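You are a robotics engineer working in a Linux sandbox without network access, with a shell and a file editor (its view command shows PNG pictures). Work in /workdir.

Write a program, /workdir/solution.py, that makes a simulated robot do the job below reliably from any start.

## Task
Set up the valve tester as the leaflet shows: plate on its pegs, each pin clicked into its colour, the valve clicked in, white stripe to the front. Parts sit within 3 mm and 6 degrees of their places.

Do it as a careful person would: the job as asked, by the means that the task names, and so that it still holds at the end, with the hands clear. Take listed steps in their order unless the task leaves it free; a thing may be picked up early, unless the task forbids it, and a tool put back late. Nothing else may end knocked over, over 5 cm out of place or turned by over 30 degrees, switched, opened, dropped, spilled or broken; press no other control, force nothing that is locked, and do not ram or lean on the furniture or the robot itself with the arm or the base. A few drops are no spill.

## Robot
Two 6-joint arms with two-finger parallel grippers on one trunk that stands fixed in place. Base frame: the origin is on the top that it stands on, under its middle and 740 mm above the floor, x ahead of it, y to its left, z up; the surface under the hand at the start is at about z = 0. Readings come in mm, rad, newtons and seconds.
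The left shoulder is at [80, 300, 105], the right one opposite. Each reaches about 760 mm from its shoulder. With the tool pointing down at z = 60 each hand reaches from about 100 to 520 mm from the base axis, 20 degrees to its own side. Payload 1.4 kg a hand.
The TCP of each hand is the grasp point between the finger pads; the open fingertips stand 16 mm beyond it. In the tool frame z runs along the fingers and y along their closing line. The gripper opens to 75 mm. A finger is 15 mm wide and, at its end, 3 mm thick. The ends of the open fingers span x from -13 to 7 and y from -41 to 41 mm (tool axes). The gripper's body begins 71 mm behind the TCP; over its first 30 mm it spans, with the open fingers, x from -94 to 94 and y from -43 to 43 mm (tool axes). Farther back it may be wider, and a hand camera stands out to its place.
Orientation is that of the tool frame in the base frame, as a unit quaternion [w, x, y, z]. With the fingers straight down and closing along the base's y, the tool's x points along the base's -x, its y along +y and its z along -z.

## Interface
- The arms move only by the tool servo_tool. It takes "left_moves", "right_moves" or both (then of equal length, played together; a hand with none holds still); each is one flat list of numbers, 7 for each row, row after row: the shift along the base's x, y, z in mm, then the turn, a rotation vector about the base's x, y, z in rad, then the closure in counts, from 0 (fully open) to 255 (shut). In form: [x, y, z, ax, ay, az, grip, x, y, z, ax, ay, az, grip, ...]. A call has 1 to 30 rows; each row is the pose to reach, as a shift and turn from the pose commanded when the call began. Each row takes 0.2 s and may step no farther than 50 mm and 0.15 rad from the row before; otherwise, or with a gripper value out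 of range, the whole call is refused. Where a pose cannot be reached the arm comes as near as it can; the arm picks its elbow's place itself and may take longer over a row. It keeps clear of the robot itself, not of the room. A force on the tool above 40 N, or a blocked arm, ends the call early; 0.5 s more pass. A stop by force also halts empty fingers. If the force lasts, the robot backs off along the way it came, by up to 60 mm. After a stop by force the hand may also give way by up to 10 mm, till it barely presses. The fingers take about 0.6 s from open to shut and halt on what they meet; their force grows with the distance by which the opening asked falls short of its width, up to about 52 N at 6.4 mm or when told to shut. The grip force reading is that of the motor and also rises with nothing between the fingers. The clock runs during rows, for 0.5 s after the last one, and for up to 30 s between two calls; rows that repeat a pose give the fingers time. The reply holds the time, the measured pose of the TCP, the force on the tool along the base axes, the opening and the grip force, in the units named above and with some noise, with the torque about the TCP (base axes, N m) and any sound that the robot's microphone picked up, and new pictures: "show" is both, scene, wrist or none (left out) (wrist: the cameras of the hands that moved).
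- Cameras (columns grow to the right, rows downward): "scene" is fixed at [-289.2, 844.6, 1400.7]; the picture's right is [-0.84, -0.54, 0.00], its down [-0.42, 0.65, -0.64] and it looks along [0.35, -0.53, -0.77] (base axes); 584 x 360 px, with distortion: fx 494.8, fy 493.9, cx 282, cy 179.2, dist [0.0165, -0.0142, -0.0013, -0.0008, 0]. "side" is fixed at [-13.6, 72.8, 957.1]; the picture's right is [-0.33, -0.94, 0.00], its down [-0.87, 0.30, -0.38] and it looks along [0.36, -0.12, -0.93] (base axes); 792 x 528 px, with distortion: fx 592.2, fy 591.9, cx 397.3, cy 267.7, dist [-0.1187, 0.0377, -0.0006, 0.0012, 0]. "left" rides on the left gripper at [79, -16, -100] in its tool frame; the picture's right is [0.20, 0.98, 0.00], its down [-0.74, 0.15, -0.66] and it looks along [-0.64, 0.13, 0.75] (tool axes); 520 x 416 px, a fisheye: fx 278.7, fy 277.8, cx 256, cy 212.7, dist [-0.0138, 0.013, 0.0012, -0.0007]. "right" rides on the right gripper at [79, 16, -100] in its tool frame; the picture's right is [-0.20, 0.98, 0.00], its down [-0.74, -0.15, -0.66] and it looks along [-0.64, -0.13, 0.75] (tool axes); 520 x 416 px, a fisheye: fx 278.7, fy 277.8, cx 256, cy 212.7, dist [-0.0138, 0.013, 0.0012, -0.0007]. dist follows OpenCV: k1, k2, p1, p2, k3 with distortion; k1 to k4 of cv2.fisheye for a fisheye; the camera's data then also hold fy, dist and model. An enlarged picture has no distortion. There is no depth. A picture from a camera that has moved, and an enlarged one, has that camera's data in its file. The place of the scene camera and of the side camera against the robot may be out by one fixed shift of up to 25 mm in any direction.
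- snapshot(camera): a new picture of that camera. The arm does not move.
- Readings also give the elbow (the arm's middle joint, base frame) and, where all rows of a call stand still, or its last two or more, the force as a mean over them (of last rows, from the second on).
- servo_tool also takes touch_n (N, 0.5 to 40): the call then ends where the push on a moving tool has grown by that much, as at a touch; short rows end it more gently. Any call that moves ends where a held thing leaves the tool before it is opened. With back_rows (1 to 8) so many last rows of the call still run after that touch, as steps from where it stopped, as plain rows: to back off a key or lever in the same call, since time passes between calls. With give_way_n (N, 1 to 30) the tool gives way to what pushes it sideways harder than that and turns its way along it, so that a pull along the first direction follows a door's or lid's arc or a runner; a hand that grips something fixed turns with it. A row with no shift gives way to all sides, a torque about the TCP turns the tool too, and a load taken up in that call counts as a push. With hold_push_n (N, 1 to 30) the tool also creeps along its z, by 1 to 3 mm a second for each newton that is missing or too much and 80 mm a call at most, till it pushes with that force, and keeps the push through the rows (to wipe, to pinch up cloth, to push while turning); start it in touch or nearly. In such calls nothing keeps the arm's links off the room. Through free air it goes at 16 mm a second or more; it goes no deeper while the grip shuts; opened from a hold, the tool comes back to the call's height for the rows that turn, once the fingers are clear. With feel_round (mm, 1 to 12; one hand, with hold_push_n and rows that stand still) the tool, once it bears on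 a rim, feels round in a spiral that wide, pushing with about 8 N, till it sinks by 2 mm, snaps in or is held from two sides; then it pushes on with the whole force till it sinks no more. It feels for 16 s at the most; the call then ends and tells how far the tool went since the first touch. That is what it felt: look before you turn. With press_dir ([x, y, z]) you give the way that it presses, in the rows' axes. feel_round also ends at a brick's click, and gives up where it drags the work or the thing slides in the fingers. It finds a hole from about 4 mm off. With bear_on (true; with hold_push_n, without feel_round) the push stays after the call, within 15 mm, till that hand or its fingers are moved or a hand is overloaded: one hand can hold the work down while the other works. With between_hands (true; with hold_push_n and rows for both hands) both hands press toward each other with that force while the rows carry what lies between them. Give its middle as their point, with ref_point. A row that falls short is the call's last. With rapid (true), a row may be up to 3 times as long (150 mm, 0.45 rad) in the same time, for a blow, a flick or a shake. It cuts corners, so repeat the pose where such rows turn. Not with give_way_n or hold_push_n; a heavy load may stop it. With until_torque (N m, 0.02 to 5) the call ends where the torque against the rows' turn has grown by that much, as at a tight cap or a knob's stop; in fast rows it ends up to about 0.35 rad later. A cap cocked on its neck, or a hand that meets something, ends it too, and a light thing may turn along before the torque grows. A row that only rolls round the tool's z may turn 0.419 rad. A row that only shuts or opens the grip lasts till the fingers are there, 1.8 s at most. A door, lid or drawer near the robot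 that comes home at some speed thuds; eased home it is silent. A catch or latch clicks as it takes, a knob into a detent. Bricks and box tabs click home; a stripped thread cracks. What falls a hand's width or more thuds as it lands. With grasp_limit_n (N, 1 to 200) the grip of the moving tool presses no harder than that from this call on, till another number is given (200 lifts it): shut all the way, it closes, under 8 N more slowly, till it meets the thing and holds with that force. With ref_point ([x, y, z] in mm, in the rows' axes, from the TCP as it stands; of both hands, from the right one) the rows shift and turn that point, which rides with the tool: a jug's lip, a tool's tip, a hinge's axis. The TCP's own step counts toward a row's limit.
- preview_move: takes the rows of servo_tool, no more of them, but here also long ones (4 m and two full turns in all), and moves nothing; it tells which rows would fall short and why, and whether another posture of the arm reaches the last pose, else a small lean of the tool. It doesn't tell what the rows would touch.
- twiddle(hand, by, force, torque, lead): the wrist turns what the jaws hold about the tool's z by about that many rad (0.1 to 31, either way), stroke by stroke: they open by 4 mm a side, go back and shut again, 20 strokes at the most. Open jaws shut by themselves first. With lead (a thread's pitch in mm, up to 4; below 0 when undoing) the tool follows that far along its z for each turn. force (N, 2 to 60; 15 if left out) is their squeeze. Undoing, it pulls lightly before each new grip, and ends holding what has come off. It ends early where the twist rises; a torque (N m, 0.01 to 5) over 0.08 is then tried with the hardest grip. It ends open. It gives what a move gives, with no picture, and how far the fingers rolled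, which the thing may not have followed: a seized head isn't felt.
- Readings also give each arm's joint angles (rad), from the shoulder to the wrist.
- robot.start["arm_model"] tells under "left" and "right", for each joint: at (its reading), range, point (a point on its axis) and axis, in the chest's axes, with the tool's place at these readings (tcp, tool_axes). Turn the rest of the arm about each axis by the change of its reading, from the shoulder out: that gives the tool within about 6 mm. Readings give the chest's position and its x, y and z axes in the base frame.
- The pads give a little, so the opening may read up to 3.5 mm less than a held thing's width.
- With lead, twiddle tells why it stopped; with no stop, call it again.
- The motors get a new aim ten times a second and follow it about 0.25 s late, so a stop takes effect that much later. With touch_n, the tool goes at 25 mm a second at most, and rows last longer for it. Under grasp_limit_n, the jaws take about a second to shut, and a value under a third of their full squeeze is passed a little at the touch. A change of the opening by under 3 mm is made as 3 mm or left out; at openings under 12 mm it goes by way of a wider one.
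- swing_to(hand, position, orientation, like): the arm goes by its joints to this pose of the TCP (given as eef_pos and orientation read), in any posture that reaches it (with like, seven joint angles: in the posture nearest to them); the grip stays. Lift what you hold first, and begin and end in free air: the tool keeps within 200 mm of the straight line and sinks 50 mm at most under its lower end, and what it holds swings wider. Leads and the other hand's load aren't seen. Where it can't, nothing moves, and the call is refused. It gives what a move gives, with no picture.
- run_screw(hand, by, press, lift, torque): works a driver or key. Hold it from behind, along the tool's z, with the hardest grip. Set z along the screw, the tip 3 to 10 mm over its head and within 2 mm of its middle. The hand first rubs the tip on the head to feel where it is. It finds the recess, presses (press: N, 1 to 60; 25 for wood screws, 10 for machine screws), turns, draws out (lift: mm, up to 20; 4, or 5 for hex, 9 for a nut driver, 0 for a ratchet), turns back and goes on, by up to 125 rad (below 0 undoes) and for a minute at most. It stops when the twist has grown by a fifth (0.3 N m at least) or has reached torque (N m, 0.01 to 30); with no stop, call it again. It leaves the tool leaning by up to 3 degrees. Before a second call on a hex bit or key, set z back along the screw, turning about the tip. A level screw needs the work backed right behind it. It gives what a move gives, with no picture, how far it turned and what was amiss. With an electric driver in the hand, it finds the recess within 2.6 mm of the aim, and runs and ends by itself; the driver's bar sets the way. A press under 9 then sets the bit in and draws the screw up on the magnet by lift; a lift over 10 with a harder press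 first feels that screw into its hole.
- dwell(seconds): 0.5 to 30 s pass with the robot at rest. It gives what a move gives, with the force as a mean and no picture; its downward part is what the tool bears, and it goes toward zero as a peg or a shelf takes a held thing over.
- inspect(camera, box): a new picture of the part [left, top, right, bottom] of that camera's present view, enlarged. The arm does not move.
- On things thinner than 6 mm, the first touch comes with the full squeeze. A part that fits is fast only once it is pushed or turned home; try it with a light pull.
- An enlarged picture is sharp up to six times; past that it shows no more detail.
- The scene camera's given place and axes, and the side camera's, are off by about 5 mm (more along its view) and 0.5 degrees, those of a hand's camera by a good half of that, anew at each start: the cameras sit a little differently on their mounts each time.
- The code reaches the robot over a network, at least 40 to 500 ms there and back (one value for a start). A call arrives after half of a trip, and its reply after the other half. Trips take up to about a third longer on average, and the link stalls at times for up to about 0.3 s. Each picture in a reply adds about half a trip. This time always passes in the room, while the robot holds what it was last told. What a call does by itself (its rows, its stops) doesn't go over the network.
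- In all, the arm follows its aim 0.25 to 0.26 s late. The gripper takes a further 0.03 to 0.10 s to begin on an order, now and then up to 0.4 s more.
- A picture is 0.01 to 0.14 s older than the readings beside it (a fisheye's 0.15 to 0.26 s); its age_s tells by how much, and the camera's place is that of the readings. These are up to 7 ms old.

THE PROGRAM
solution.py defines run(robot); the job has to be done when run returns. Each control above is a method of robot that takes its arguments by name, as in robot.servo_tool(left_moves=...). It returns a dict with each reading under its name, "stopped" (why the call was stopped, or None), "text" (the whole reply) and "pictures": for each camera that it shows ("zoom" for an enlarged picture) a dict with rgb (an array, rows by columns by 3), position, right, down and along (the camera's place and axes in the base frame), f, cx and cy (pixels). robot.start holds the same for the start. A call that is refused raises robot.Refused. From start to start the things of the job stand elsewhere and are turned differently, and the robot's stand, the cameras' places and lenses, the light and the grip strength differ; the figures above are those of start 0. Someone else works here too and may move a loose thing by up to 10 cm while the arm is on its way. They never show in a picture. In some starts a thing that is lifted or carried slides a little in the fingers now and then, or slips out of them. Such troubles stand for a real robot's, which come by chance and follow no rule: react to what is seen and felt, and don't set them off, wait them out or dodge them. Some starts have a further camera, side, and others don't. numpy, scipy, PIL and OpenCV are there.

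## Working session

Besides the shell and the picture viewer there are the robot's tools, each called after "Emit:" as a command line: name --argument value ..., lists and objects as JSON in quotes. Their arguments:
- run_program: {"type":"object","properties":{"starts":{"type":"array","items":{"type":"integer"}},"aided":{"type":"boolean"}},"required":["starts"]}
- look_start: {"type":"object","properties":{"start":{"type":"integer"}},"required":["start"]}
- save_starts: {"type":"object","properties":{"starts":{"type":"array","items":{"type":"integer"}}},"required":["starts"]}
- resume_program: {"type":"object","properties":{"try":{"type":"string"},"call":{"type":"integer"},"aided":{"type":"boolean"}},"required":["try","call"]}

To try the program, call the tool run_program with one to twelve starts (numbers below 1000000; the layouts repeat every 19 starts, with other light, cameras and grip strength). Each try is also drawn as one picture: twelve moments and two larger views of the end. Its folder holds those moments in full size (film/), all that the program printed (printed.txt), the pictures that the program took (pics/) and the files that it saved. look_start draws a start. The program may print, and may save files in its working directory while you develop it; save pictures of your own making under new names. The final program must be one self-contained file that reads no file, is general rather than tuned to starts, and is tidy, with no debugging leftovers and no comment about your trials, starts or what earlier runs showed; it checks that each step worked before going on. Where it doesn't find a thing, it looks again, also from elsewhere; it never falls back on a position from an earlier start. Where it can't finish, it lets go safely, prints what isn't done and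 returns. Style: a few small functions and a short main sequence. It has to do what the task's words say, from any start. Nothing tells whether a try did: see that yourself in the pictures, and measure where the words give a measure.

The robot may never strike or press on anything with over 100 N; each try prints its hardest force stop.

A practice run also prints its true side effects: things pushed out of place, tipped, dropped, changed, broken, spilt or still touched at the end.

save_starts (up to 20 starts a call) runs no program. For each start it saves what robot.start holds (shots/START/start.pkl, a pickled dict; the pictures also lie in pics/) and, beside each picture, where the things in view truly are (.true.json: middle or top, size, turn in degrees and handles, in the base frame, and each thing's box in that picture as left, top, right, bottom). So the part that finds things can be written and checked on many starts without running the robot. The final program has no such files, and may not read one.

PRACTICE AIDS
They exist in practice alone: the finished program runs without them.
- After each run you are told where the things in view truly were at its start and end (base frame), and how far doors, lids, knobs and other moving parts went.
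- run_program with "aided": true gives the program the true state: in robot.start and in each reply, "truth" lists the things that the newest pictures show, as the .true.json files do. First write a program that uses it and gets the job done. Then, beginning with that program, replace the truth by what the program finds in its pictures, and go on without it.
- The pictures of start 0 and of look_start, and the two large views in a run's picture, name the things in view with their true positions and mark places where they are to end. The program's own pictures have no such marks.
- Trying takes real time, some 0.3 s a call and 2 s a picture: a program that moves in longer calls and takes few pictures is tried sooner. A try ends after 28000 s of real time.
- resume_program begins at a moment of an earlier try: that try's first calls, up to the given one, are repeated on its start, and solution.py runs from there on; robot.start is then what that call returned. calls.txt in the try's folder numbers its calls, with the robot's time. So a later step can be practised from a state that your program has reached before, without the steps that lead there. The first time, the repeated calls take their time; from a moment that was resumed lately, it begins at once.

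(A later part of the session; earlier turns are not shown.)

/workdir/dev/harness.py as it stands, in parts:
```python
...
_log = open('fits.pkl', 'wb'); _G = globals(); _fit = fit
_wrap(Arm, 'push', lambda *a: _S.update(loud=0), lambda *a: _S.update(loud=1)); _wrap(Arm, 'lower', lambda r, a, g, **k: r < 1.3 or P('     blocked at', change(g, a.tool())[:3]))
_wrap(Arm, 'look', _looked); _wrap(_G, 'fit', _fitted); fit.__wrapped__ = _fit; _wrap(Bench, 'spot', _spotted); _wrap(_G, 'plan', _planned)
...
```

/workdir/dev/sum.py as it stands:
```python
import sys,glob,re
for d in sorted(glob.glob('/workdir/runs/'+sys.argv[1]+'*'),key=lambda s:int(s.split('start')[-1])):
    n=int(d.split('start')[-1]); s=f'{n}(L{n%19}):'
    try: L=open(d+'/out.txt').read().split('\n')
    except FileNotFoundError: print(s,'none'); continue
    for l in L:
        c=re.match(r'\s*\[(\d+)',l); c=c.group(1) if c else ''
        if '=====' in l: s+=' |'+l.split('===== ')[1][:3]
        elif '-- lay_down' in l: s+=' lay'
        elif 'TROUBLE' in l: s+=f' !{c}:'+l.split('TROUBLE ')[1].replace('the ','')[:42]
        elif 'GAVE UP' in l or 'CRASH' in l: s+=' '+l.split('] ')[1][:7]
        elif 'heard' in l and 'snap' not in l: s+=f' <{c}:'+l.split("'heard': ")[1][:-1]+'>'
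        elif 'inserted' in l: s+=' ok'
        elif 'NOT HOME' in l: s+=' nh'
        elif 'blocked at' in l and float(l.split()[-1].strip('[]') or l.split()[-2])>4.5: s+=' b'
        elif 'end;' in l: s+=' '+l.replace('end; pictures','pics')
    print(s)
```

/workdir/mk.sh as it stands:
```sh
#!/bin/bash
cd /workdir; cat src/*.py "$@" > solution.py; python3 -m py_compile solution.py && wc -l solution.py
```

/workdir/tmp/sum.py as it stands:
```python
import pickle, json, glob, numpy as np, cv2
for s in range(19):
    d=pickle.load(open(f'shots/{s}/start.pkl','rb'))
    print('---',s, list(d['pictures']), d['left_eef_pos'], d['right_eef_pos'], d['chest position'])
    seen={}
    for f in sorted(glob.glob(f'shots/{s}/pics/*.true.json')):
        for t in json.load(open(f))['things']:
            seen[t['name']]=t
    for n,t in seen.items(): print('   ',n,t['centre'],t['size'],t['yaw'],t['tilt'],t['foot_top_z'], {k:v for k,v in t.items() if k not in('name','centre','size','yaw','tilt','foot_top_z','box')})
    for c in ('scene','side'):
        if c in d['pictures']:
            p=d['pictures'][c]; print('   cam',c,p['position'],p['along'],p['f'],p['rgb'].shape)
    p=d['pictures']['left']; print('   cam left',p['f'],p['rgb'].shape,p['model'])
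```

```bash
cd /workdir && grep -v "preview ref" runs/037_start275/out.txt | cut -c1-220 | grep -v better | tail -40
```

```text
[47 434s]      off [ 0.5  0.2 21.7  0.3 -0.3 -0.1]
   [54 444s] r n6 [-23.5 -20.7 -25.9]  pos [ 245.4 -138.   128.8] F [ 0.9  3.2 10.3] w 10.8  
   [56 446s] r n5 [-10.4  -9.1  -8.9]  pos [ 243.9 -138.6  124.5] F [3.2 2.5 9.5] w 10.8  
   [58 448s] r n5 [-10.6  -9.4  -7.7]  pos [ 243.5 -139.   122.8] F [ 1.8  2.4 16.5] w 10.8  
   [60 450s] r n5 [-10.8  -9.5  -6.5]  pos [ 241.6 -139.5  118.5] F [ 3.   1.5 19.1] w 10.8  
   [62 452s] r n5 [-10.9  -9.6  -5.3]  pos [ 241.4 -140.1  117.9] F [ 0.4  0.1 21.1] w 10.8  
   [64 454s] r n5 [-11.   -9.7  -4.2]  pos [ 240.7 -140.1  117.3] F [ 0.5  1.4 26.9] w 10.8  
   [66 456s] r n5 [-11.   -9.7  -3. ]  pos [ 240.3 -140.6  116.8] F [ 1.5  2.  30.3] w 10.8  
   [67 459s] r n12 [88.3 77.8 61.5]  pos [ 246.7 -136.9  125.2] F [ 1.6  1.7 -4.1] w 10.8  
[69 459s]   fit measure ['l11 0.66 [-1.5  0.  -2.8]', 'r12 0.59 [-0.4 -0.1 -0. ]'] 0.43 moved [-1.2 -1.1 -0.8 -1.4  1.4 -0. ]
[69 459s]      off [-1.7 -2.8 -0.5 -1.9  1.6  0. ]
[69 459s] -- let_go
   [70 462s] r n3 [0. 0. 0.]  pos [ 246.9 -137.1  125.3] F [ 0.9  0.6 -1.7] w 33.9  
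[74 466s]   fit in_place [13, 14] 0.70 moved [ 1.3  0.  -0.8 -0.5 -0.3 -0. ]
[74 466s] NOT HOME  [ 1.3  0.  -0.8 -0.5 -0.3 -0. ]
   [77 475s] r n3 [0. 0. 0.]  pos [ 245.4 -164.2  213.3] F [ 0.4 -0.8  0.8] w 74.9  
[80 480s]   STUDY yellow pin v15 0.81 [ 242.7 -135.7   96.5] z-axis [ -0.   1. 100.] hd 0
[97 480s] plan yellow pin 0.6s right tool z [ 43.  -1. -90.] x [-90.  -1. -43.] grip [-4.2  0.  25. ] rest None
[97 480s] -- pick
   [98 491s] r n3 [0. 0. 0.]  pos [ 237.  -147.6  196.2] F [-0.1 -0.4 -0.7] w 21.0  
[102 495s]   fit look_again [17] 0.90 moved [-0.  -1.1  0.9  0.   0.   0. ]
[105 498s]   fit look_again [18] 0.84 moved [-0.2 -1.3 -0.2  0.  -0.   0. ]
   [108 503s] r n3 [0. 0. 0.] {'grasp_limit_n': 200} pos [ 246.2 -135.9  123.5] F [1.  3.6 1.4] w 10.8  
   [109 505s] r n8 [-0. -0. 38.]  pos [ 246.4 -135.8  156.5] F [-0.6  0.3 -2.9] w 10.8  {'heard': 'pop'}
   [110 507s] r n3 [0. 0. 0.] {'grasp_limit_n': 200} pos [ 246.5 -135.7  156.6] F [ 0.6  0.3 -2.4] w 10.8  
[110 507s] -- insert
[115 515s] -- line_up
[119 519s]   fit measure ['l21 0.78 [0.7 0.6 0.7]', 'r22 0.75 [-0.4 -0.6  0.9]'] 0.73 moved [-0.1  0.   1.6 -0.1  1.  -0. ]
[119 519s]      off [-0.5  1.  32.7 -0.4  1.5 -0. ]
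[123 523s]   fit measure ['l23 0.89 [ 0.1 -0.4 -0.7]', 'r24 0.82 [-1.1  0.4  0.1]'] 0.70 moved [ 0.2  0.1 -0.5 -0.1 -0.1  0. ]
[123 523s]      off [ 0.  -0.1 21.8  0.   0.1  0.1]
   [130 533s] r n6 [-21.5 -15.9 -23.4]  pos [ 243.3 -135.8  127. ] F [-0.2 -1.3  7. ] w 10.8  
   [132 535s] r n5 [-9.4 -7.1 -8.3]  pos [ 242.1 -135.7  121.7] F [ 1.   1.1 12.6] w 10.8  {'heard': 'snap'}
   [133 537s] r n7 [30.9 23.  31.7]  pos [ 245.5 -135.2  123.9] F [ 2.3  1.4 -2.8] w 10.8  
[133 537s] -- let_go
   [134 539s] r n3 [0. 0. 0.]  pos [ 245.5 -135.1  124. ] F [ 1.   0.4 -2.1] w 33.9  
[138 543s]   fit in_place [25, 26] 0.84 moved [-0.2  0.6  0.2  0.2 -0.3  0.1]
[138 543s] inserted snap [-0.2  0.6  0.2  0.2 -0.3  0.1]
[138 543s] -- back_off
[140 552s] end; pictures 26 cpu 17
```

```bash
cd /workdir && for f in runs/0*/out.txt; do grep -B3 "held thing left" $f 2>/dev/null | grep -v TROUBLE | sed "s|^|$(basename $(dirname $f)) |" | cut -c1-170 ; done | head -80
```

```text
019_start144 [264 559s]   fit pick [74] 0.85 moved [-0.5  1.1 -0.1 -0.   0.   0.4]
019_start144    [267 564s] r n3 [0. 0. 0.]  pos [ 269.1 -280.5   36. ] F [-0.1 -3.   1.8] w 15.6  
019_start144 [268 566s] -- insert
019_start144    [271 575s] r n5 [ 0.1 -0.  36.1]  pos [ 265.9 -281.7   94.7] F [-0.6  0.5 -0.4] w 0.0 stopped in row 4 (right hand): the held thing left the tool; the com
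019_start144 --
019_start144 [731 1355s]   fit measure ['l198 0.64 [-0.7  0.4  0.5]', 'r199 0.76 [ 1.2 -1.2  0.3]'] 0.52 moved [ 0.5  1.4 -0.2  3.6 -1.   0. ]
019_start144 [731 1355s]   fit measure better 0.56 moved [ 1.3  3.8 -0.5  7.1 -2.   0.1]
019_start144 [731 1355s]      off [ 4.4  8.7 23.3  7.3 -2.9  0.1]
019_start144    [732 1358s] r n8 [-0.3 -0.5  3.6]  pos [280.3 -86.1 167.1] F [-2.2 -2.3 -0.5] w 0.0 stopped in row 3 (right hand): the held thing left the tool; the comma
020_start166 [1019 1148s]      off [-3.9 -6.1 22.3 -2.4  2.4 -0.2]
020_start166 [1024 1155s]   fit measure ['l140 0.96 [-0.7  0.2 -0. ]', 141] 0.53 moved [ 0.1  0.  -0.9 -0.2  0.  -0. ]
020_start166 [1024 1155s]      off [-0.3 -0.2 21.7  0.1 -0.2 -0.1]
020_start166    [1027 1160s] r n3 [-1.7 -1.7 -4.4]  pos [236.2  -0.9 152.1] F [-1.6 -2.   0.6] w 0.0 stopped in row 3 (right hand): the held thing left the tool; the comm
021_start171 [55 125s]   fit look_again [22] 0.91 moved [-3.6 -1.9 -0.5 -0.  -0.3  0.1]
021_start171 [58 129s]   fit look_again [23] 0.92 moved [-0.7 -1.5  0.5  0.1  0.  -0.3]
021_start171    [62 136s] l n3 [0. 0. 0.] {'grasp_limit_n': 20} pos [354.  255.2  35.5] F [-1.   1.7  0.3] w 14.9  
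021_start171    [63 139s] l n8 [-0.3  0.  38. ]  pos [353.1 256.   64.8] F [0.2 0.5 0.7] w 0.0 stopped in row 8 (left hand): the held thing left the tool; the commanded p
021_start171 --
021_start171 [563 893s]   fit look_again [133] 0.63 moved [-0.2  1.  -0.9  0.4 -1.   1. ]
021_start171 [567 899s]   fit look_again [134] 0.63 moved [ 0.7 -1.1 -0.1 -0.1 -0.   0.1]
021_start171    [572 907s] r n3 [0. 0. 0.] {'grasp_limit_n': 20} pos [ 417.  -255.   119.1] F [ 0.1 -0.1  1.1] w 25.4  
021_start171    [573 909s] r n8 [-0.2 -0.  38. ]  pos [ 416.6 -254.6  151.9] F [-1.6 -0.3 -2.2] w 13.9 stopped in row 8 (right hand): the held thing left the tool; the co
022_start191 [755 972s]   fit look_again [152] 0.61 moved [-3.   2.5 -1.5  0.2 -0.9  0.9]
022_start191 [759 978s]   fit look_again [153] 0.65 moved [ 1.1 -0.4  0.2 -0.3  0.3  0.4]
022_start191    [763 983s] r n3 [0. 0. 0.] {'grasp_limit_n': 200} pos [ 417.6 -198.1  130. ] F [-0.4 -1.1  1.2] w 24.6  
022_start191    [764 986s] r n8 [-0.5 -0.1 38. ]  pos [ 416.  -198.6  163.1] F [3.2 0.3 1.9] w 0.0 stopped in row 8 (right hand): the held thing left the tool; the comman
025_start219    [641 976s] r n3 [0. 0. 0.] {'grasp_limit_n': 200} pos [ 367.2 -254.1  121.5] F [-1.5 -0.3  1.7] w 24.8  
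025_start219    [643 979s] r n3 [0. 0. 0.] {'grasp_limit_n': 200} pos [ 364.6 -254.1  152.5] F [-2.4  0.7 -2.6] w 24.8  
025_start219 [643 979s] -- insert
025_start219    [646 987s] r n3 [-0.1 -0.  12. ]  pos [ 365.2 -254.1  167.2] F [-0.1 -0.7  1.1] w 0.0 stopped in row 3 (right hand): the held thing left the tool; the com
028_start219 [151 1451s]   fit look_again [37] 0.57 moved [-0.9  1.2  1.3  1.9  0.3 -0.1]
028_start219 [155 1456s]   fit look_again [38] 0.56 moved [-0.2 -0.   0.5  0.  -0.1  0. ]
028_start219    [158 1460s] r n3 [0. 0. 0.] {'grasp_limit_n': 200} pos [ 371.8 -247.3  119.7] F [ 1.9 -0.6 -0.3] w 25.1  
028_start219    [159 1463s] r n8 [-0.2 -0.  38. ]  pos [ 372.5 -247.   155.6] F [ 1.2 -0.1  1. ] w 0.0 stopped in row 8 (right hand): the held thing left the tool; the co
035_start258    [427 664s] r n3 [0. 0. 0.]  pos [ 276.1 -358.1  136.6] F [0.3 0.4 0.3] w 21.1  
035_start258 [431 672s]   fit look_again [104] 0.57 moved [-1.7  0.4 -0.1  0.   0.   0.3]
035_start258 [434 676s]   fit look_again [105] 0.53 moved [-0.6  0.8 -0.1 -0.  -0.   0.3]
035_start258    [437 680s] r n3 [0. 0. 0.] {'grasp_limit_n': 20} pos [ 293.3 -319.6   30.2] F [ 1.9 -0.9  1.9] w 2.7 stopped in row 2 (right hand): the held thing left th
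035_start262 [70 152s]   fit look_again [26] 0.85 moved [-0.3 -1.6  0.8 -0.1 -0.1 -0.3]
035_start262 [73 155s]   fit look_again [27] 0.82 moved [-0.2 -0.7 -0.3 -0.  -0.  -0.1]
035_start262    [76 159s] l n3 [0. 0. 0.] {'grasp_limit_n': 200} pos [417.7 238.2  30.6] F [ 1.2 -0.2  1.9] w 14.5  
035_start262    [77 162s] l n8 [ 0.2 -0.  37.9]  pos [414.8 239.3  56.7] F [ 0.4 -0.3  0.6] w 0.0 stopped in row 7 (left hand): the held thing left the tool; the commande
035_start268 [89 178s]   fit look_again [31] 0.47 moved [-0.6  1.   0.1 -0.   0.   0.5]
035_start268 [92 181s]   fit look_again [32] 0.38 moved [-0.5  0.2  0.1  0.  -0.  -0.7]
035_start268    [95 185s] r n3 [0. 0. 0.] {'grasp_limit_n': 20} pos [ 335.4 -356.5   26.6] F [-1.6 -1.2  2.8] w 12.2  
035_start268    [96 187s] r n8 [-0.   0.  37.9]  pos [ 330.3 -354.4   44.7] F [-0.8  0.3 -0.1] w 0.0 stopped in row 6 (right hand): the held thing left the tool; the comm
```

```bash
cd /workdir && sed -i "s/lambda \*a: _S.update(loud=1))/lambda *a: _S.update(loud=0))/" dev/harness.py && ./mk.sh dev/harness.py
```

```text
1535 solution.py
```

Emit:
run_program --starts '[191,219,171,212,215,216,200,227,162,166,199,144]'

```text
start 191: the program ran to its end; ended at 1248 s after 881 calls; force stops 0; side effects: none; picture: runs/038_start191/film.png
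truly, at the start (base frame, mm): punched test plate middle [346.0, 301.0, 21.0], turned 148.0 degrees; red pin middle [292.0, -205.0, 34.0], turned -90.0 degrees; blue pin middle [325.0, -223.0, 17.0], turned 4.0 degrees; black pin middle [292.0, -255.0, 34.0], turned -90.0 degrees; green pin middle [283.0, -134.0, 17.0], turned -2.0 degrees; yellow pin middle [321.0, -179.0, 17.0], turned -95.0 degrees; red based valve middle [422.0, -200.0, 67.0], turned -65.0 degrees; card valve tester middle [362.0, 25.0, 58.0], turned -90.0 degrees; blue job board middle [357.0, 25.0, 16.0], turned -90.0 degrees; valve tester leaflet middle [627.0, 41.0, 133.0], turned -90.0 degrees
truly, at the end (base frame, mm): punched test plate middle [324.0, 25.0, 105.0], turned -90.0 degrees; red pin middle [350.0, 90.0, 101.0], turned -31.0 degrees; blue pin middle [298.0, 64.0, 101.0], turned -168.0 degrees; black pin middle [298.0, 12.0, 101.0], turned -88.0 degrees; green pin middle [350.0, -14.0, 101.0], turned -169.0 degrees; yellow pin middle [298.0, -40.0, 101.0], turned -28.0 degrees; red based valve middle [412.0, -53.0, 135.0], turned -90.0 degrees; card valve tester middle [362.0, 25.0, 58.0], turned -90.0 degrees; blue job board middle [357.0, 25.0, 16.0], turned -90.0 degrees; valve tester leaflet middle [627.0, 41.0, 133.0], turned -90.0 degrees
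Setback: the yellow pin is not where it was.

start 219: the program ran to its end; ended at 1030 s after 675 calls; force stops 0; side effects: none; picture: runs/038_start219/film.png
truly, at the start (base frame, mm): punched test plate middle [307.0, 237.0, 21.0], turned -86.0 degrees; red pin middle [257.0, -243.0, 17.0], turned 128.0 degrees; blue pin middle [276.0, -284.0, 17.0], turned -32.0 degrees; black pin middle [242.0, -305.0, 34.0], turned -90.0 degrees; green pin middle [242.0, -205.0, 34.0], turned -90.0 degrees; yellow pin middle [292.0, -230.0, 34.0], turned -90.0 degrees; red based valve middle [372.0, -250.0, 67.0], turned -65.0 degrees; card valve tester middle [312.0, -25.0, 58.0], turned -90.0 degrees; blue job board middle [307.0, -25.0, 16.0], turned -90.0 degrees; valve tester leaflet middle [563.0, -28.0, 133.0], turned -91.0 degrees
truly, at the end (base frame, mm): punched test plate middle [274.0, -25.0, 105.0], turned -90.0 degrees; red pin middle [300.0, 40.0, 101.0], turned -152.0 degrees; blue pin middle [248.0, 14.0, 101.0], turned -144.0 degrees; black pin middle [248.0, -38.0, 101.0], turned -89.0 degrees; green pin middle [300.0, -64.0, 101.0], turned -89.0 degrees; yellow pin middle [248.0, -90.0, 101.0], turned -74.0 degrees; red based valve middle [362.0, -103.0, 135.0], turned -90.0 degrees; card valve tester middle [312.0, -25.0, 58.0], turned -90.0 degrees; blue job board middle [307.0, -25.0, 16.0], turned -90.0 degrees; valve tester leaflet middle [563.0, -28.0, 133.0], turned -91.0 degrees

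start 171: the program ran to its end; ended at 1091 s after 652 calls; force stops 0; side effects: none; picture: runs/038_start171/film.png
truly, at the start (base frame, mm): punched test plate middle [353.0, 255.0, 21.0], turned -70.0 degrees; red pin middle [283.0, -239.0, 17.0], turned 102.0 degrees; blue pin middle [342.0, -280.0, 34.0], turned -90.0 degrees; black pin middle [292.0, -305.0, 34.0], turned -90.0 degrees; green pin middle [278.0, -204.0, 17.0], turned 35.0 degrees; yellow pin middle [342.0, -230.0, 34.0], turned -90.0 degrees; red based valve middle [422.0, -250.0, 67.0], turned -65.0 degrees; card valve tester middle [362.0, -25.0, 58.0], turned -90.0 degrees; blue job board middle [357.0, -25.0, 16.0], turned -90.0 degrees; valve tester leaflet middle [619.0, 1.0, 133.0], turned -92.0 degrees
truly, at the end (base frame, mm): punched test plate middle [324.0, -24.0, 105.0], turned -90.0 degrees; red pin middle [350.0, 40.0, 101.0], turned 101.0 degrees; blue pin middle [298.0, 14.0, 101.0], turned -75.0 degrees; black pin middle [298.0, -38.0, 101.0], turned -89.0 degrees; green pin middle [350.0, -64.0, 101.0], turned -167.0 degrees; yellow pin middle [298.0, -90.0, 101.0], turned -84.0 degrees; red based valve middle [412.0, -103.0, 135.0], turned -89.0 degrees; card valve tester middle [362.0, -25.0, 58.0], turned -90.0 degrees; blue job board middle [357.0, -25.0, 16.0], turned -90.0 degrees

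start 212: the program ran to its end; ended at 1217 s after 743 calls; force stops 0; side effects: none; picture: runs/038_start212/film.png
truly, at the start (base frame, mm): punched test plate middle [357.0, 287.0, 21.0], turned -86.0 degrees; red pin middle [292.0, -205.0, 34.0], turned -90.0 degrees; blue pin middle [342.0, -230.0, 34.0], turned -90.0 degrees; black pin middle [295.0, -275.0, 17.0], turned 40.0 degrees; green pin middle [292.0, -155.0, 34.0], turned -90.0 degrees; yellow pin middle [342.0, -180.0, 34.0], turned -90.0 degrees; red based valve middle [422.0, -200.0, 67.0], turned -65.0 degrees; card valve tester middle [362.0, 25.0, 58.0], turned -90.0 degrees; blue job board middle [357.0, 25.0, 16.0], turned -90.0 degrees; valve tester leaflet middle [618.0, -2.0, 133.0], turned -91.0 degrees
truly, at the end (base frame, mm): punched test plate middle [324.0, 25.0, 105.0], turned -90.0 degrees; red pin middle [350.0, 90.0, 101.0], turned -76.0 degrees; blue pin middle [298.0, 64.0, 101.0], turned -61.0 degrees; black pin middle [298.0, 12.0, 101.0], turned -175.0 degrees; green pin middle [350.0, -14.0, 101.0], turned -91.0 degrees; yellow pin middle [298.0, -40.0, 101.0], turned -91.0 degrees; red based valve middle [412.0, -53.0, 135.0], turned -90.0 degrees; card valve tester middle [362.0, 25.0, 58.0], turned -90.0 degrees; blue job board middle [357.0, 25.0, 16.0], turned -90.0 degrees
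Setback: the black pin is not where it was.
Setback: the black pin is not between the fingers.
Setback: the black pin is not between the fingers.
Setback: the black pin is not between the fingers.
Setback: the black pin is not between the fingers.

start 215: the program ran to its end; ended at 1119 s after 583 calls; force stops 0; side effects: none; picture: runs/038_start215/film.png
truly, at the start (base frame, mm): punched test plate middle [357.0, 287.0, 21.0], turned -86.0 degrees; red pin middle [292.0, -205.0, 34.0], turned -90.0 degrees; blue pin middle [339.0, -251.0, 17.0], turned 6.0 degrees; black pin middle [292.0, -255.0, 34.0], turned -90.0 degrees; green pin middle [292.0, -155.0, 34.0], turned -90.0 degrees; yellow pin middle [342.0, -180.0, 34.0], turned -90.0 degrees; red based valve middle [422.0, -200.0, 67.0], turned -65.0 degrees; card valve tester middle [362.0, 25.0, 58.0], turned -90.0 degrees; blue job board middle [357.0, 25.0, 16.0], turned -90.0 degrees; valve tester leaflet middle [623.0, 28.0, 133.0], turned -91.0 degrees
truly, at the end (base frame, mm): punched test plate middle [324.0, 25.0, 105.0], turned -90.0 degrees; red pin middle [350.0, 90.0, 101.0], turned -74.0 degrees; blue pin middle [298.0, 64.0, 101.0], turned -147.0 degrees; black pin middle [298.0, 12.0, 101.0], turned -74.0 degrees; green pin middle [350.0, -14.0, 101.0], turned -74.0 degrees; yellow pin middle [298.0, -40.0, 101.0], turned -74.0 degrees; red based valve middle [412.0, -53.0, 135.0], turned -90.0 degrees; card valve tester middle [362.0, 25.0, 58.0], turned -90.0 degrees; blue job board middle [357.0, 25.0, 16.0], turned -90.0 degrees; valve tester leaflet middle [623.0, 28.0, 133.0], turned -91.0 degrees

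start 216: the program ran to its end; ended at 807 s after 583 calls; force stops 0; side effects: none; picture: runs/038_start216/film.png
truly, at the start (base frame, mm): punched test plate middle [307.0, 287.0, 21.0], turned -86.0 degrees; red pin middle [242.0, -205.0, 34.0], turned -90.0 degrees; blue pin middle [292.0, -230.0, 34.0], turned -90.0 degrees; black pin middle [242.0, -255.0, 34.0], turned -90.0 degrees; green pin middle [242.0, -155.0, 34.0], turned -90.0 degrees; yellow pin middle [278.0, -187.0, 17.0], turned -35.0 degrees; red based valve middle [372.0, -200.0, 67.0], turned -65.0 degrees; card valve tester middle [312.0, 25.0, 58.0], turned -90.0 degrees; valve tester leaflet middle [575.0, 49.0, 133.0], turned -89.0 degrees; blue job board middle [307.0, 25.0, 16.0], turned -90.0 degrees
truly, at the end (base frame, mm): punched test plate middle [274.0, 25.0, 105.0], turned -90.0 degrees; red pin middle [300.0, 90.0, 101.0], turned -43.0 degrees; blue pin middle [248.0, 64.0, 101.0], turned -43.0 degrees; black pin middle [248.0, 12.0, 101.0], turned -119.0 degrees; green pin middle [300.0, -14.0, 101.0], turned -73.0 degrees; yellow pin middle [248.0, -40.0, 101.0], turned -115.0 degrees; red based valve middle [362.0, -53.0, 135.0], turned -90.0 degrees; card valve tester middle [312.0, 25.0, 58.0], turned -90.0 degrees; blue job board middle [307.0, 25.0, 16.0], turned -90.0 degrees; valve tester leaflet middle [575.0, 49.0, 133.0], turned -89.0 degrees

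start 200: the program ran to its end; ended at 1081 s after 723 calls; force stops 0; side effects: none; picture: runs/038_start200/film.png
truly, at the start (base frame, mm): punched test plate middle [307.0, 237.0, 21.0], turned -86.0 degrees; red pin middle [257.0, -243.0, 17.0], turned 128.0 degrees; blue pin middle [276.0, -284.0, 17.0], turned -32.0 degrees; black pin middle [242.0, -305.0, 34.0], turned -90.0 degrees; green pin middle [242.0, -205.0, 34.0], turned -90.0 degrees; yellow pin middle [292.0, -230.0, 34.0], turned -90.0 degrees; red based valve middle [372.0, -250.0, 67.0], turned -65.0 degrees; card valve tester middle [312.0, -25.0, 58.0], turned -90.0 degrees; blue job board middle [307.0, -25.0, 16.0], turned -90.0 degrees; valve tester leaflet middle [563.0, -28.0, 133.0], turned -91.0 degrees
truly, at the end (base frame, mm): punched test plate middle [275.0, -25.0, 105.0], turned -90.0 degrees; red pin middle [300.0, 40.0, 101.0], turned -168.0 degrees; blue pin middle [248.0, 14.0, 101.0], turned -164.0 degrees; black pin middle [248.0, -38.0, 101.0], turned -89.0 degrees; green pin middle [300.0, -64.0, 101.0], turned -89.0 degrees; yellow pin middle [248.0, -90.0, 101.0], turned -74.0 degrees; red based valve middle [362.0, -103.0, 135.0], turned -90.0 degrees; card valve tester middle [312.0, -25.0, 58.0], turned -90.0 degrees; blue job board middle [307.0, -25.0, 16.0], turned -90.0 degrees; valve tester leaflet middle [563.0, -28.0, 133.0], turned -91.0 degrees
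Setback: the plate is not where it was.

start 227: the program ran to its end; ended at 1010 s after 621 calls; force stops 0; side effects: none; picture: runs/038_start227/film.png
truly, at the start (base frame, mm): punched test plate middle [307.0, 237.0, 21.0], turned -86.0 degrees; red pin middle [242.0, -255.0, 34.0], turned -90.0 degrees; blue pin middle [292.0, -280.0, 34.0], turned -90.0 degrees; black pin middle [242.0, -305.0, 34.0], turned -90.0 degrees; green pin middle [242.0, -205.0, 34.0], turned -90.0 degrees; yellow pin middle [282.0, -216.0, 17.0], turned 168.0 degrees; red based valve middle [372.0, -250.0, 67.0], turned -65.0 degrees; card valve tester middle [312.0, -25.0, 58.0], turned -90.0 degrees; blue job board middle [307.0, -25.0, 16.0], turned -90.0 degrees; valve tester leaflet middle [564.0, -22.0, 133.0], turned -91.0 degrees
truly, at the end (base frame, mm): punched test plate middle [274.0, -25.0, 105.0], turned -90.0 degrees; red pin middle [300.0, 40.0, 101.0], turned -91.0 degrees; blue pin middle [248.0, 14.0, 101.0], turned -91.0 degrees; black pin middle [248.0, -38.0, 101.0], turned -120.0 degrees; green pin middle [300.0, -64.0, 101.0], turned -91.0 degrees; yellow pin middle [248.0, -90.0, 101.0], turned 168.0 degrees; red based valve middle [362.0, -103.0, 135.0], turned -90.0 degrees; card valve tester middle [312.0, -25.0, 58.0], turned -90.0 degrees; blue job board middle [307.0, -25.0, 16.0], turned -90.0 degrees; valve tester leaflet middle [564.0, -22.0, 133.0], turned -91.0 degrees
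Setback: the plate is not where it was.

start 162: the program ran to its end; ended at 1058 s after 727 calls; force stops 0; side effects: none; picture: runs/038_start162/film.png
truly, at the start (base frame, mm): punched test plate middle [307.0, 237.0, 21.0], turned -86.0 degrees; red pin middle [257.0, -243.0, 17.0], turned 128.0 degrees; blue pin middle [276.0, -284.0, 17.0], turned -32.0 degrees; black pin middle [242.0, -305.0, 34.0], turned -90.0 degrees; green pin middle [242.0, -205.0, 34.0], turned -90.0 degrees; yellow pin middle [292.0, -230.0, 34.0], turned -90.0 degrees; red based valve middle [372.0, -250.0, 67.0], turned -65.0 degrees; card valve tester middle [312.0, -25.0, 58.0], turned -90.0 degrees; blue job board middle [307.0, -25.0, 16.0], turned -90.0 degrees; valve tester leaflet middle [563.0, -28.0, 133.0], turned -91.0 degrees
truly, at the end (base frame, mm): punched test plate middle [274.0, -25.0, 105.0], turned -90.0 degrees; red pin middle [300.0, 40.0, 101.0], turned 172.0 degrees; blue pin middle [248.0, 14.0, 101.0], turned -145.0 degrees; black pin middle [248.0, -38.0, 101.0], turned -88.0 degrees; green pin middle [300.0, -64.0, 101.0], turned -89.0 degrees; yellow pin middle [248.0, -90.0, 101.0], turned -74.0 degrees; red based valve middle [362.0, -103.0, 135.0], turned -90.0 degrees; card valve tester middle [312.0, -25.0, 58.0], turned -90.0 degrees; blue job board middle [307.0, -25.0, 16.0], turned -90.0 degrees; valve tester leaflet middle [563.0, -28.0, 133.0], turned -91.0 degrees

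start 166: the program ran to its end; ended at 1138 s after 684 calls; force stops 0; side effects: none; picture: runs/038_start166/film.png
truly, at the start (base frame, mm): punched test plate middle [294.0, 288.0, 21.0], turned -168.0 degrees; red pin middle [242.0, -205.0, 34.0], turned -90.0 degrees; blue pin middle [292.0, -230.0, 34.0], turned -90.0 degrees; black pin middle [259.0, -258.0, 17.0], turned 6.0 degrees; green pin middle [264.0, -140.0, 17.0], turned 21.0 degrees; yellow pin middle [292.0, -180.0, 34.0], turned -90.0 degrees; red based valve middle [372.0, -200.0, 67.0], turned -65.0 degrees; card valve tester middle [312.0, 25.0, 58.0], turned -90.0 degrees; blue job board middle [307.0, 25.0, 16.0], turned -90.0 degrees; valve tester leaflet middle [563.0, 0.0, 133.0], turned -89.0 degrees
truly, at the end (base frame, mm): punched test plate middle [275.0, 26.0, 105.0], turned -90.0 degrees; red pin middle [300.0, 90.0, 101.0], turned -92.0 degrees; blue pin middle [248.0, 64.0, 101.0], turned -90.0 degrees; black pin middle [248.0, 12.0, 101.0], turned -152.0 degrees; green pin middle [300.0, -14.0, 101.0], turned -168.0 degrees; yellow pin middle [248.0, -40.0, 101.0], turned -61.0 degrees; red based valve middle [362.0, -53.0, 135.0], turned -90.0 degrees; card valve tester middle [312.0, 25.0, 58.0], turned -90.0 degrees; blue job board middle [307.0, 25.0, 16.0], turned -90.0 degrees; valve tester leaflet middle [563.0, 0.0, 133.0], turned -89.0 degrees

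start 199: the program ran to its end; ended at 998 s after 561 calls; force stops 0; side effects: none; picture: runs/038_start199/film.png
truly, at the start (base frame, mm): punched test plate middle [307.0, 187.0, 21.0], turned -86.0 degrees; red pin middle [242.0, -305.0, 34.0], turned -90.0 degrees; blue pin middle [292.0, -330.0, 34.0], turned -90.0 degrees; black pin middle [242.0, -355.0, 34.0], turned -90.0 degrees; green pin middle [257.0, -241.0, 17.0], turned 69.0 degrees; yellow pin middle [292.0, -280.0, 34.0], turned -90.0 degrees; red based valve middle [372.0, -300.0, 67.0], turned -65.0 degrees; card valve tester middle [312.0, -75.0, 58.0], turned -90.0 degrees; blue job board middle [307.0, -75.0, 16.0], turned -90.0 degrees; valve tester leaflet middle [560.0, -75.0, 133.0], turned -90.0 degrees
truly, at the end (base frame, mm): punched test plate middle [274.0, -75.0, 105.0], turned -90.0 degrees; red pin middle [300.0, -10.0, 101.0], turned -89.0 degrees; blue pin middle [248.0, -36.0, 101.0], turned -90.0 degrees; black pin middle [248.0, -88.0, 101.0], turned -89.0 degrees; green pin middle [300.0, -114.0, 101.0], turned 166.0 degrees; yellow pin middle [248.0, -140.0, 101.0], turned -90.0 degrees; red based valve middle [362.0, -153.0, 135.0], turned -90.0 degrees; card valve tester middle [312.0, -75.0, 58.0], turned -90.0 degrees; blue job board middle [307.0, -75.0, 16.0], turned -90.0 degrees; valve tester leaflet middle [560.0, -75.0, 133.0], turned -90.0 degrees
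Setback: the plate is not where it was.

start 144: the program ran to its end; ended at 1045 s after 580 calls; force stops 0; side effects: none; picture: runs/038_start144/film.png
truly, at the start (base frame, mm): punched test plate middle [357.0, 187.0, 21.0], turned -86.0 degrees; red pin middle [292.0, -305.0, 34.0], turned -90.0 degrees; blue pin middle [342.0, -330.0, 34.0], turned -90.0 degrees; black pin middle [299.0, -336.0, 17.0], turned 33.0 degrees; green pin middle [302.0, -266.0, 17.0], turned -9.0 degrees; yellow pin middle [342.0, -280.0, 34.0], turned -90.0 degrees; red based valve middle [422.0, -299.0, 67.0], turned -59.0 degrees; card valve tester middle [362.0, -75.0, 58.0], turned -90.0 degrees; blue job board middle [357.0, -75.0, 16.0], turned -90.0 degrees; valve tester leaflet middle [614.0, -49.0, 133.0], turned -90.0 degrees
truly, at the end (base frame, mm): punched test plate middle [324.0, -75.0, 105.0], turned -90.0 degrees; red pin middle [350.0, -10.0, 101.0], turned -89.0 degrees; blue pin middle [298.0, -36.0, 101.0], turned -89.0 degrees; black pin middle [298.0, -88.0, 101.0], turned 169.0 degrees; green pin middle [350.0, -114.0, 101.0], turned 170.0 degrees; yellow pin middle [298.0, -140.0, 101.0], turned -89.0 degrees; red based valve middle [412.0, -153.0, 135.0], turned -91.0 degrees; card valve tester middle [362.0, -75.0, 58.0], turned -90.0 degrees; blue job board middle [357.0, -75.0, 16.0], turned -90.0 degrees; valve tester leaflet middle [614.0, -49.0, 133.0], turned -90.0 degrees
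```

```bash
cd /workdir; python3 dev/sum.py 038
```

```text
144(L11): |pla ok |blu ok |red ok |yel ok |gre lay nh ok |bla lay nh ok |val ok [580 1045s] pics 142 cpu 152
162(L10): |pla ok |blu lay nh ok |red lay nh ok |yel ok |gre ok |bla ok |val nh <688:'pop'> ok [727 1058s] pics 165 cpu 187
166(L14): |pla ok |blu ok |red ok |yel ok |gre lay nh ok |bla lay b nh ok |val ok [684 1138s] pics 145 cpu 157
171(L0): |pla ok |blu ok |red lay nh ok |yel b ok |gre lay nh ok |bla ok |val ok [652 1091s] pics 146 cpu 161
191(L1): |pla ok |blu lay nh ok |red b ok |yel !342:yellow pin is not where it was lay nh ok |gre lay b b b nh ok |bla ok |val ok [881 1248s] pics 191 cpu 203
199(L9): |pla !59:plate is not where it was ok |blu ok |red ok |yel ok |gre lay nh ok |bla ok |val ok [561 998s] pics 124 cpu 146
200(L10): |pla !66:plate is not where it was ok |blu lay nh ok |red lay b nh ok |yel ok |gre ok |bla ok |val ok [723 1081s] pics 156 cpu 191
212(L3): |pla ok |blu ok |red ok |yel ok |gre ok |bla !347:black pin is not where it was !389:black pin is not between fingers !430:black pin is not between fingers !470:black pin is not between fingers !510:black pin is not between fingers nh ok |val nh <712:'pop'> ok [743 1217s] pics 168 cpu 177
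215(L6): |pla ok |blu lay nh nh <268:'pop'> ok |red b ok |yel ok |gre ok |bla ok |val ok [583 1118s] pics 138 cpu 154
216(L7): |pla ok |blu ok |red ok |yel lay nh ok |gre ok |bla ok |val ok [583 807s] pics 129 cpu 133
219(L10): |pla ok |blu lay nh ok |red lay nh ok |yel ok |gre ok |bla ok |val ok [675 1030s] pics 142 cpu 163
227(L18): |pla !63:plate is not where it was ok |blu ok |red ok |yel lay nh ok |gre ok |bla ok |val ok [621 1010s] pics 130 cpu 150
```

```bash
cd /workdir && grep -v "preview ref" runs/038_start212/out.txt | sed -n '/===== black/,$p' | cut -c1-200 | grep -v better | head -130
```

```text
[329 580s] ===== black pin
   [332 591s] r n3 [0. 0. 0.]  pos [ 275.9 -287.7  137.6] F [2.  1.4 1. ] w 74.5  
[335 597s]   STUDY black pin v84 0.57 [ 287.7 -274.8   16.5] z-axis [-99. -14.  -0.] hd -172
[339 597s] plan black pin 3.6s right tool z [ 26.   4. -97.] x [-96. -13. -26.] grip [-12.   -0.  -15.8] rest [ 310.8 -285.    17. ]
[339 597s] -- pick
   [340 605s] r n3 [0. 0. 0.]  pos [ 307.6 -304.6  128.7] F [-2.4  0.7 -2.4] w 21.0  
[344 613s]   fit look_again [86] 0.01 moved [ 0.   0.1  0.  -0.  -0.   0.1]
[347 616s]   fit look_again [87] 0.01 moved [-0.2  0.5 -0.  -0.   0.   1. ]
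[347 616s] TROUBLE the black pin is not where it was
[347 616s] -- back_off
   [353 628s] r n3 [0. 0. 0.]  pos [ 274.2 -302.5  122.1] F [ 2.5 -0.1  2.6] w 75.0  
[356 633s]   STUDY black pin v88 0.50 [ 282.9 -255.2   30.2] z-axis [ -0.  -0. 100.] hd -0
[375 633s] plan black pin 0.5s right tool z [ 21.  37. -91.] x [-45. -78. -42.] grip [-2.1 -3.6 25. ] rest None
[375 633s] -- pick
   [376 642s] r n3 [0. 0. 0.]  pos [ 315.6 -286.4  110.3] F [-1.   1.4 -1.6] w 21.0  
[380 648s]   fit look_again [90] 0.46 moved [-0.2  0.9 -0.2 -0.  -0.  -0. ]
[383 651s]   fit look_again [91] 0.46 moved [-0.4  0.7 -0.3 -0.  -0.   0. ]
   [388 660s] r n3 [0. 0. 0.] {'grasp_limit_n': 200} pos [ 294.  -256.7   58.2] F [ 0.8 -0.7  2.1] w 0.0  
   [389 661s] r n3 [0. 0. 0.]  pos [ 293.4 -257.    57.3] F [0.9 0.  0.6] w 21.0  
[389 661s] TROUBLE the black pin is not between the fingers
[389 661s] -- back_off
   [395 675s] r n3 [0. 0. 0.]  pos [ 289.  -271.8  150.1] F [2.5 0.1 0.9] w 74.8  
[398 681s]   STUDY black pin v92 0.49 [ 283.4 -255.1   29. ] z-axis [ -0.   0. 100.] hd -0
[417 681s] plan black pin 0.6s right tool z [ 37. -21. -91.] x [-78.  45. -42.] grip [-3.6  2.1 25. ] rest None
[417 681s] -- pick
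   [418 691s] r n3 [0. 0. 0.]  pos [ 300.7 -282.1  142.5] F [-2.3  1.2 -2.2] w 20.4  
[423 701s]   fit look_again [94] 0.45 moved [-0.5 -1.6  0.6 -0.  -0.   0. ]
[426 704s]   fit look_again [95] 0.45 moved [-0.2 -0.3  0.2 -0.   0.  -0. ]
   [429 710s] r n3 [0. 0. 0.] {'grasp_limit_n': 200} pos [ 289.3 -252.5   57.8] F [-1.1 -0.1  0.4] w 0.0  
   [430 711s] r n3 [0. 0. 0.]  pos [ 289.2 -252.5   57.7] F [-2.3 -0.2  2. ] w 21.0  
[430 711s] TROUBLE the black pin is not between the fingers
[430 711s] -- back_off
   [436 725s] r n3 [0. 0. 0.]  pos [ 258.2 -246.9  130.1] F [2.2 0.8 1.9] w 75.0  
[439 733s]   STUDY black pin v96 0.48 [ 282.9 -256.8   30. ] z-axis [ -0.   0. 100.] hd -0
[458 733s] plan black pin 0.6s right tool z [ 22. -13. -97.] x [-84.  48. -26.] grip [-2.1  1.2 25. ] rest None
[458 733s] -- pick
   [459 742s] r n3 [0. 0. 0.]  pos [ 309.2 -268.6  144.6] F [-3.   0.1 -2.6] w 20.4  
[463 751s]   fit look_again [98] 0.46 moved [-0.7  1.1 -0.3 -0.  -0.   0. ]
[466 754s]   fit look_again [99] 0.46 moved [-0.3 -0.1  0.1 -0.  -0.   0. ]
   [469 759s] r n3 [0. 0. 0.] {'grasp_limit_n': 200} pos [ 290.8 -253.1   56.7] F [-0.6  1.   1.9] w 0.0  
   [470 761s] r n3 [0. 0. 0.]  pos [ 290.8 -253.    56.5] F [-0.8 -0.4  1.1] w 21.0  
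[470 761s] TROUBLE the black pin is not between the fingers
[470 761s] -- back_off
   [476 774s] r n3 [0. 0. 0.]  pos [ 265.7 -283.5  150.4] F [1.2 0.6 1.7] w 74.5  
[479 780s]   STUDY black pin v100 0.47 [ 283.4 -257.2   29.9] z-axis [ -0.   0. 100.] hd -0
[498 780s] plan black pin 0.5s right tool z [ 29. -50. -82.] x [-41.  71. -57.] grip [-3.   5.2 24.5] rest None
[498 780s] -- pick
   [499 790s] r n3 [0. 0. 0.]  pos [ 272.1 -254.7  124. ] F [ 0.3 -1.  -0.6] w 20.4  
[503 795s]   fit look_again [102] 0.47 moved [ 0.4 -0.5  0.5 -0.  -0.  -0. ]
[506 798s]   fit look_again [103] 0.47 moved [ 0.1 -0.4  0.4  0.  -0.  -0. ]
   [509 803s] r n3 [0. 0. 0.] {'grasp_limit_n': 200} pos [ 289.4 -248.4   54.8] F [-0.8 -0.1 -0.2] w 0.0  
   [510 805s] r n3 [0. 0. 0.]  pos [ 289.4 -248.4   54.7] F [-1.2  0.2  0.6] w 21.0  
[510 805s] TROUBLE the black pin is not between the fingers
[510 805s] -- back_off
   [516 821s] r n3 [0. 0. 0.]  pos [ 296.1 -294.5  135.3] F [-1.2  1.1  0.7] w 75.0  
[519 827s]   STUDY black pin v104 0.43 [ 281.7 -256.6   30.6] z-axis [ -0.   0. 100.] hd -0
[523 838s]   seen valve v106 0.49 [ 412.3 -202.9   27. ] z-axis [ -2.   2. 100.] hd 0
[523 838s] survey (10, -240) 4.9s cups [(333, -231), (283, -256), (283, -206), (282, -156), (333, -181)]
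[527 855s]   seen black pin v108 0.58 [ 377.2 -443.3    5.5] z-axis [-98. -20.  -0.] hd -169
[527 855s]   seen valve v108 0.35 [ 398.5 -218.7   28.7] z-axis [ -1.   1. 100.] hd -0
[527 855s] survey (30, -400) 3.4s cups [(283, -206), (282, -156), (333, -181), (280, -262), (329, -238)]
[531 866s]   STUDY black pin v110 0.56 [ 373.8 -441.1    5. ] z-axis [-95. -30.  -0.] hd -163
[531 866s] plan black pin 0.2s right tool z [ 46.  29. -84.] x [71. 45. 54.] grip [-11.7   2.   20.3] rest None
[531 866s] -- pick
   [532 869s] r n3 [0. 0. 0.]  pos [ 367.8 -442.6  116.4] F [-3.3  0.7 -2. ] w 21.0  
[536 875s]   fit look_again [112] 0.61 moved [ 0.7  3.5  0.1 -0.   0.  -0.8]
[542 883s]   fit look_again [113] 0.62 moved [ 0.4  1.4 -0.  -0.   0.   0.2]
   [545 889s] r n3 [0. 0. 0.] {'grasp_limit_n': 20} pos [ 363.5 -449.7   17.5] F [-1.4  0.4  2. ] w 11.5  
   [547 892s] r n3 [0. 0. 0.] {'grasp_limit_n': 200} pos [ 360.2 -445.7   43.9] F [ 0.8  0.2 -2.3] w 11.2  
[547 892s] -- insert
[553 909s] -- line_up
[558 915s]   fit measure ['l116 0.95 [0.2 0.9 0.1]', 'r117 0.97 [-0.3 -0.9  0.2]'] 0.79 moved [-0.7  0.1  0.4 -0.1 -1.   0. ]
[558 915s]      off [-0.   0.8 29.6 -0.1 -0.9  0.1]
[562 919s]   fit measure ['l118 0.96 [-0.2  0.8  0.2]', 119] 0.80 moved [ 0.5 -0.2  0.  -0.2 -0.5 -0. ]
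[562 919s]      off [ 0.5 -1.1 21.8 -0.4 -0.5 -0. ]
[571 929s]   fit measure ['l120 0.89 [-0.   0.9  0.1]', 121] 0.70 moved [0.1 0.3 0.4 0.1 0.2 0. ]
[571 929s]      off [-0.3  0.2  5.8 -0.2  0.6  0.1]
[571 929s] -- let_go
   [572 932s] r n3 [0. 0. 0.]  pos [283.3  21.1 134.1] F [-1.3 -0.4 -0.2] w 34.2  
[576 936s]   fit in_place [122, 123] 0.79 moved [-0.6  1.3  6.   0.1 -0.3  0. ]
[576 936s] NOT HOME  [-0.7  1.3  6.9  0.3 -0.2  0. ]
[582 953s]   STUDY black pin v124 0.86 [291.4  11.1 103.6] z-axis [  0.   0. 100.] hd -1
[584 953s] plan black pin 0.4s left tool z [ 36. -21. -91.] x [-78.  46. -42.] grip [-3.6  2.1 25. ] rest None
[584 953s] -- pick
   [585 961s] l n3 [0. 0. 0.]  pos [261.4  22.8 217.8] F [ 0.7  0.6 -0.6] w 21.0  
[589 967s]   fit look_again [126] 0.81 moved [ 0.8  1.4  0.5  0.  -0.  -0. ]
[591 969s]   fit look_again [127] 0.78 moved [-0.5 -0.2  0.4  0.  -0.   0. ]
   [593 973s] l n3 [0. 0. 0.] {'grasp_limit_n': 200} pos [295.    7.9 132.3] F [ 0.7 -1.9  0.4] w 10.9  
   [595 977s] l n3 [0. 0. 0.] {'grasp_limit_n': 200} pos [294.6   7.9 170.4] F [-1.7  2.9 -3.4] w 10.9  
[595 977s] -- insert
   [597 982s] r n3 [0. 0. 0.]  pos [ 228.  -147.   269.9] F [-0.1 -0.5  0.5] w 75.0  
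[600 986s] -- line_up
[605 992s]   fit measure ['r130 0.96 [ 0.6  0.6 -0.4]', 'l131 1.00 [-0.5 -0.5  0.1]'] 0.69 moved [ 0.6 -0.2  0.1  0.2 -0.2  0. ]
[605 992s]      off [ 1.8 -0.2 27.2  0.5  0.1  0.1]
[608 994s]   fit measure ['r132 0.85 [-0.3 -0.5  0.3]', 'l133 0.88 [-0.1 -0.2  0.3]'] 0.68 moved [ 0.1 -0.3  0.3 -0.1 -0.  -0. ]
[608 994s]      off [ 0.   0.6 19.2  0.2  0.4 -0.5]
   [619 1010s] l n5 [ -9.   11.4 -12.8]  pos [295.   10.5 123.7] F [-0.1 -1.2 13.3] w 10.9  {'heard': 'snap'}
[620 1012s] -- let_go
   [621 1013s] l n3 [0. 0. 0.]  pos [296.7   8.2 126.9] F [ 0.9 -1.2  0.3] w 30.0  
[625 1017s]   fit in_place [134, 135] 0.87 moved [-0.1 -0.2 -0.  -0.2  0.3  0.1]
[625 1017s] inserted snap [-0.1 -0.2 -0.  -0.2  0.3  0.1]
[625 1017s] ===== valve
[630 1032s]   STUDY valve v136 0.54 [ 411.8 -204.8   27.3] z-axis [ -0.   1. 100.] hd -0
[631 1032s]   stripe 138 True 25.0 from 59.0
[631 1032s] plan valve 0.1s right tool z [ 29.  40. -87.] x [-50. -71. -49.] grip [-4.4 -2.6 91.9] rest None
[631 1032s] -- pick
   [632 1040s] r n3 [0. 0. 0.]  pos [ 419.8 -248.2  209.2] F [-3.6  1.7 -3.2] w 64.1  
[638 1048s]   fit look_again [139] 0.61 moved [ 0.2  3.8 -0.7  0.4 -0.2  0.2]
[641 1052s]   fit look_again [140] 0.65 moved [-0.1  1.4 -0.6 -0.   0.2  0.2]
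   [645 1058s] r n3 [0. 0. 0.] {'grasp_limit_n': 200} pos [ 421.7 -199.6  123.5] F [ 0.  -1.   2.6] w 24.9  
   [647 1062s] r n3 [0. 0. 0.] {'grasp_limit_n': 200} pos [ 419.  -200.1  154.4] F [-4.8  0.1 -3. ] w 24.9  
[647 1062s] -- insert
   [649 1068s] l n3 [0. 0. 0.]  pos [358.   69.2 215.7] F [-0.3  1.7  1.3] w 74.8  
[653 1074s] -- line_up
[657 1080s]   fit measure ['l143 0.71 [ 0.6 -1.2 -0.6]', 'r144 0.61 [-0.5  0.6  1.3]'] 0.57 moved [ 0.6  0.4 -0.4 -0.4  0.1  0.2]
[657 1080s]      off [ 0.7 -0.6 25.  -0.5 -0.1 -0.5]
[661 1084s]   fit measure ['l145 0.58 [ 0.6 -0.7 -0.3]', 'r146 0.49 [-0.1 -1.2  0.4]'] 0.60 moved [-0.3  0.2  0.   0.1 -0.1 -0.2]
[661 1084s]      off [-0.6  1.9 17.9  0.4 -0.3 -0.5]
[666 1092s]   fit measure ['l147 0.60 [-0.1  0.4  0.2]', 'r148 0.53 [-0.8 -0.9  0.7]'] 0.60 moved [-0.5 -0.2  0.2 -0.1 -0.3  0.2]
[666 1092s]      off [ 0.   1.2 18.4  0.2 -0.1  0.3]
[669 1096s]   fit measure ['l149 0.51 [0.1 0.3 0.1]', 'r150 0.41 [ 0.8 -0.3 -0.5]'] 0.60 moved [ 0.1 -0.2  0.1 -0.   0.1 -0.1]
[669 1096s]      off [-1.  -0.2 16.7 -0.7  0.9  0.1]
[687 1118s]   fit measure ['l151 0.26 [-0.3  0.8 -2.9]', 'r152 0.29 [ 0.3 -0.5 -1.1]'] 0.54 moved [ 0.5 -0.  -0.2  0.2 -0.9  0.2]
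[687 1118s]      off [ 0.4 -0.6  1.1 -0.4  0.1  0.2]
[687 1118s] -- let_go
   [688 1121s] r n3 [0. 0. 0.]  pos [410.6 -50.  198.8] F [2.4 1.8 1.3] w 61.9  
[692 1125s]   fit in_place [153, 154] 0.60 moved [-0.3 -0.8  0.6 -0.4  0.2  0.7]
[692 1125s] NOT HOME  [ 0.6 -0.8  0.8 -0.4 -0.4 -0.4]
   [695 1134s] r n3 [0. 0. 0.]  pos [392.9 -82.  276.4] F [3.2 2.  2.9] w 75.0  
[698 1138s]   STUDY valve v155 0.65 [405.  -56.7  93.3] z-axis [ -0.   1. 100.] hd -1
```

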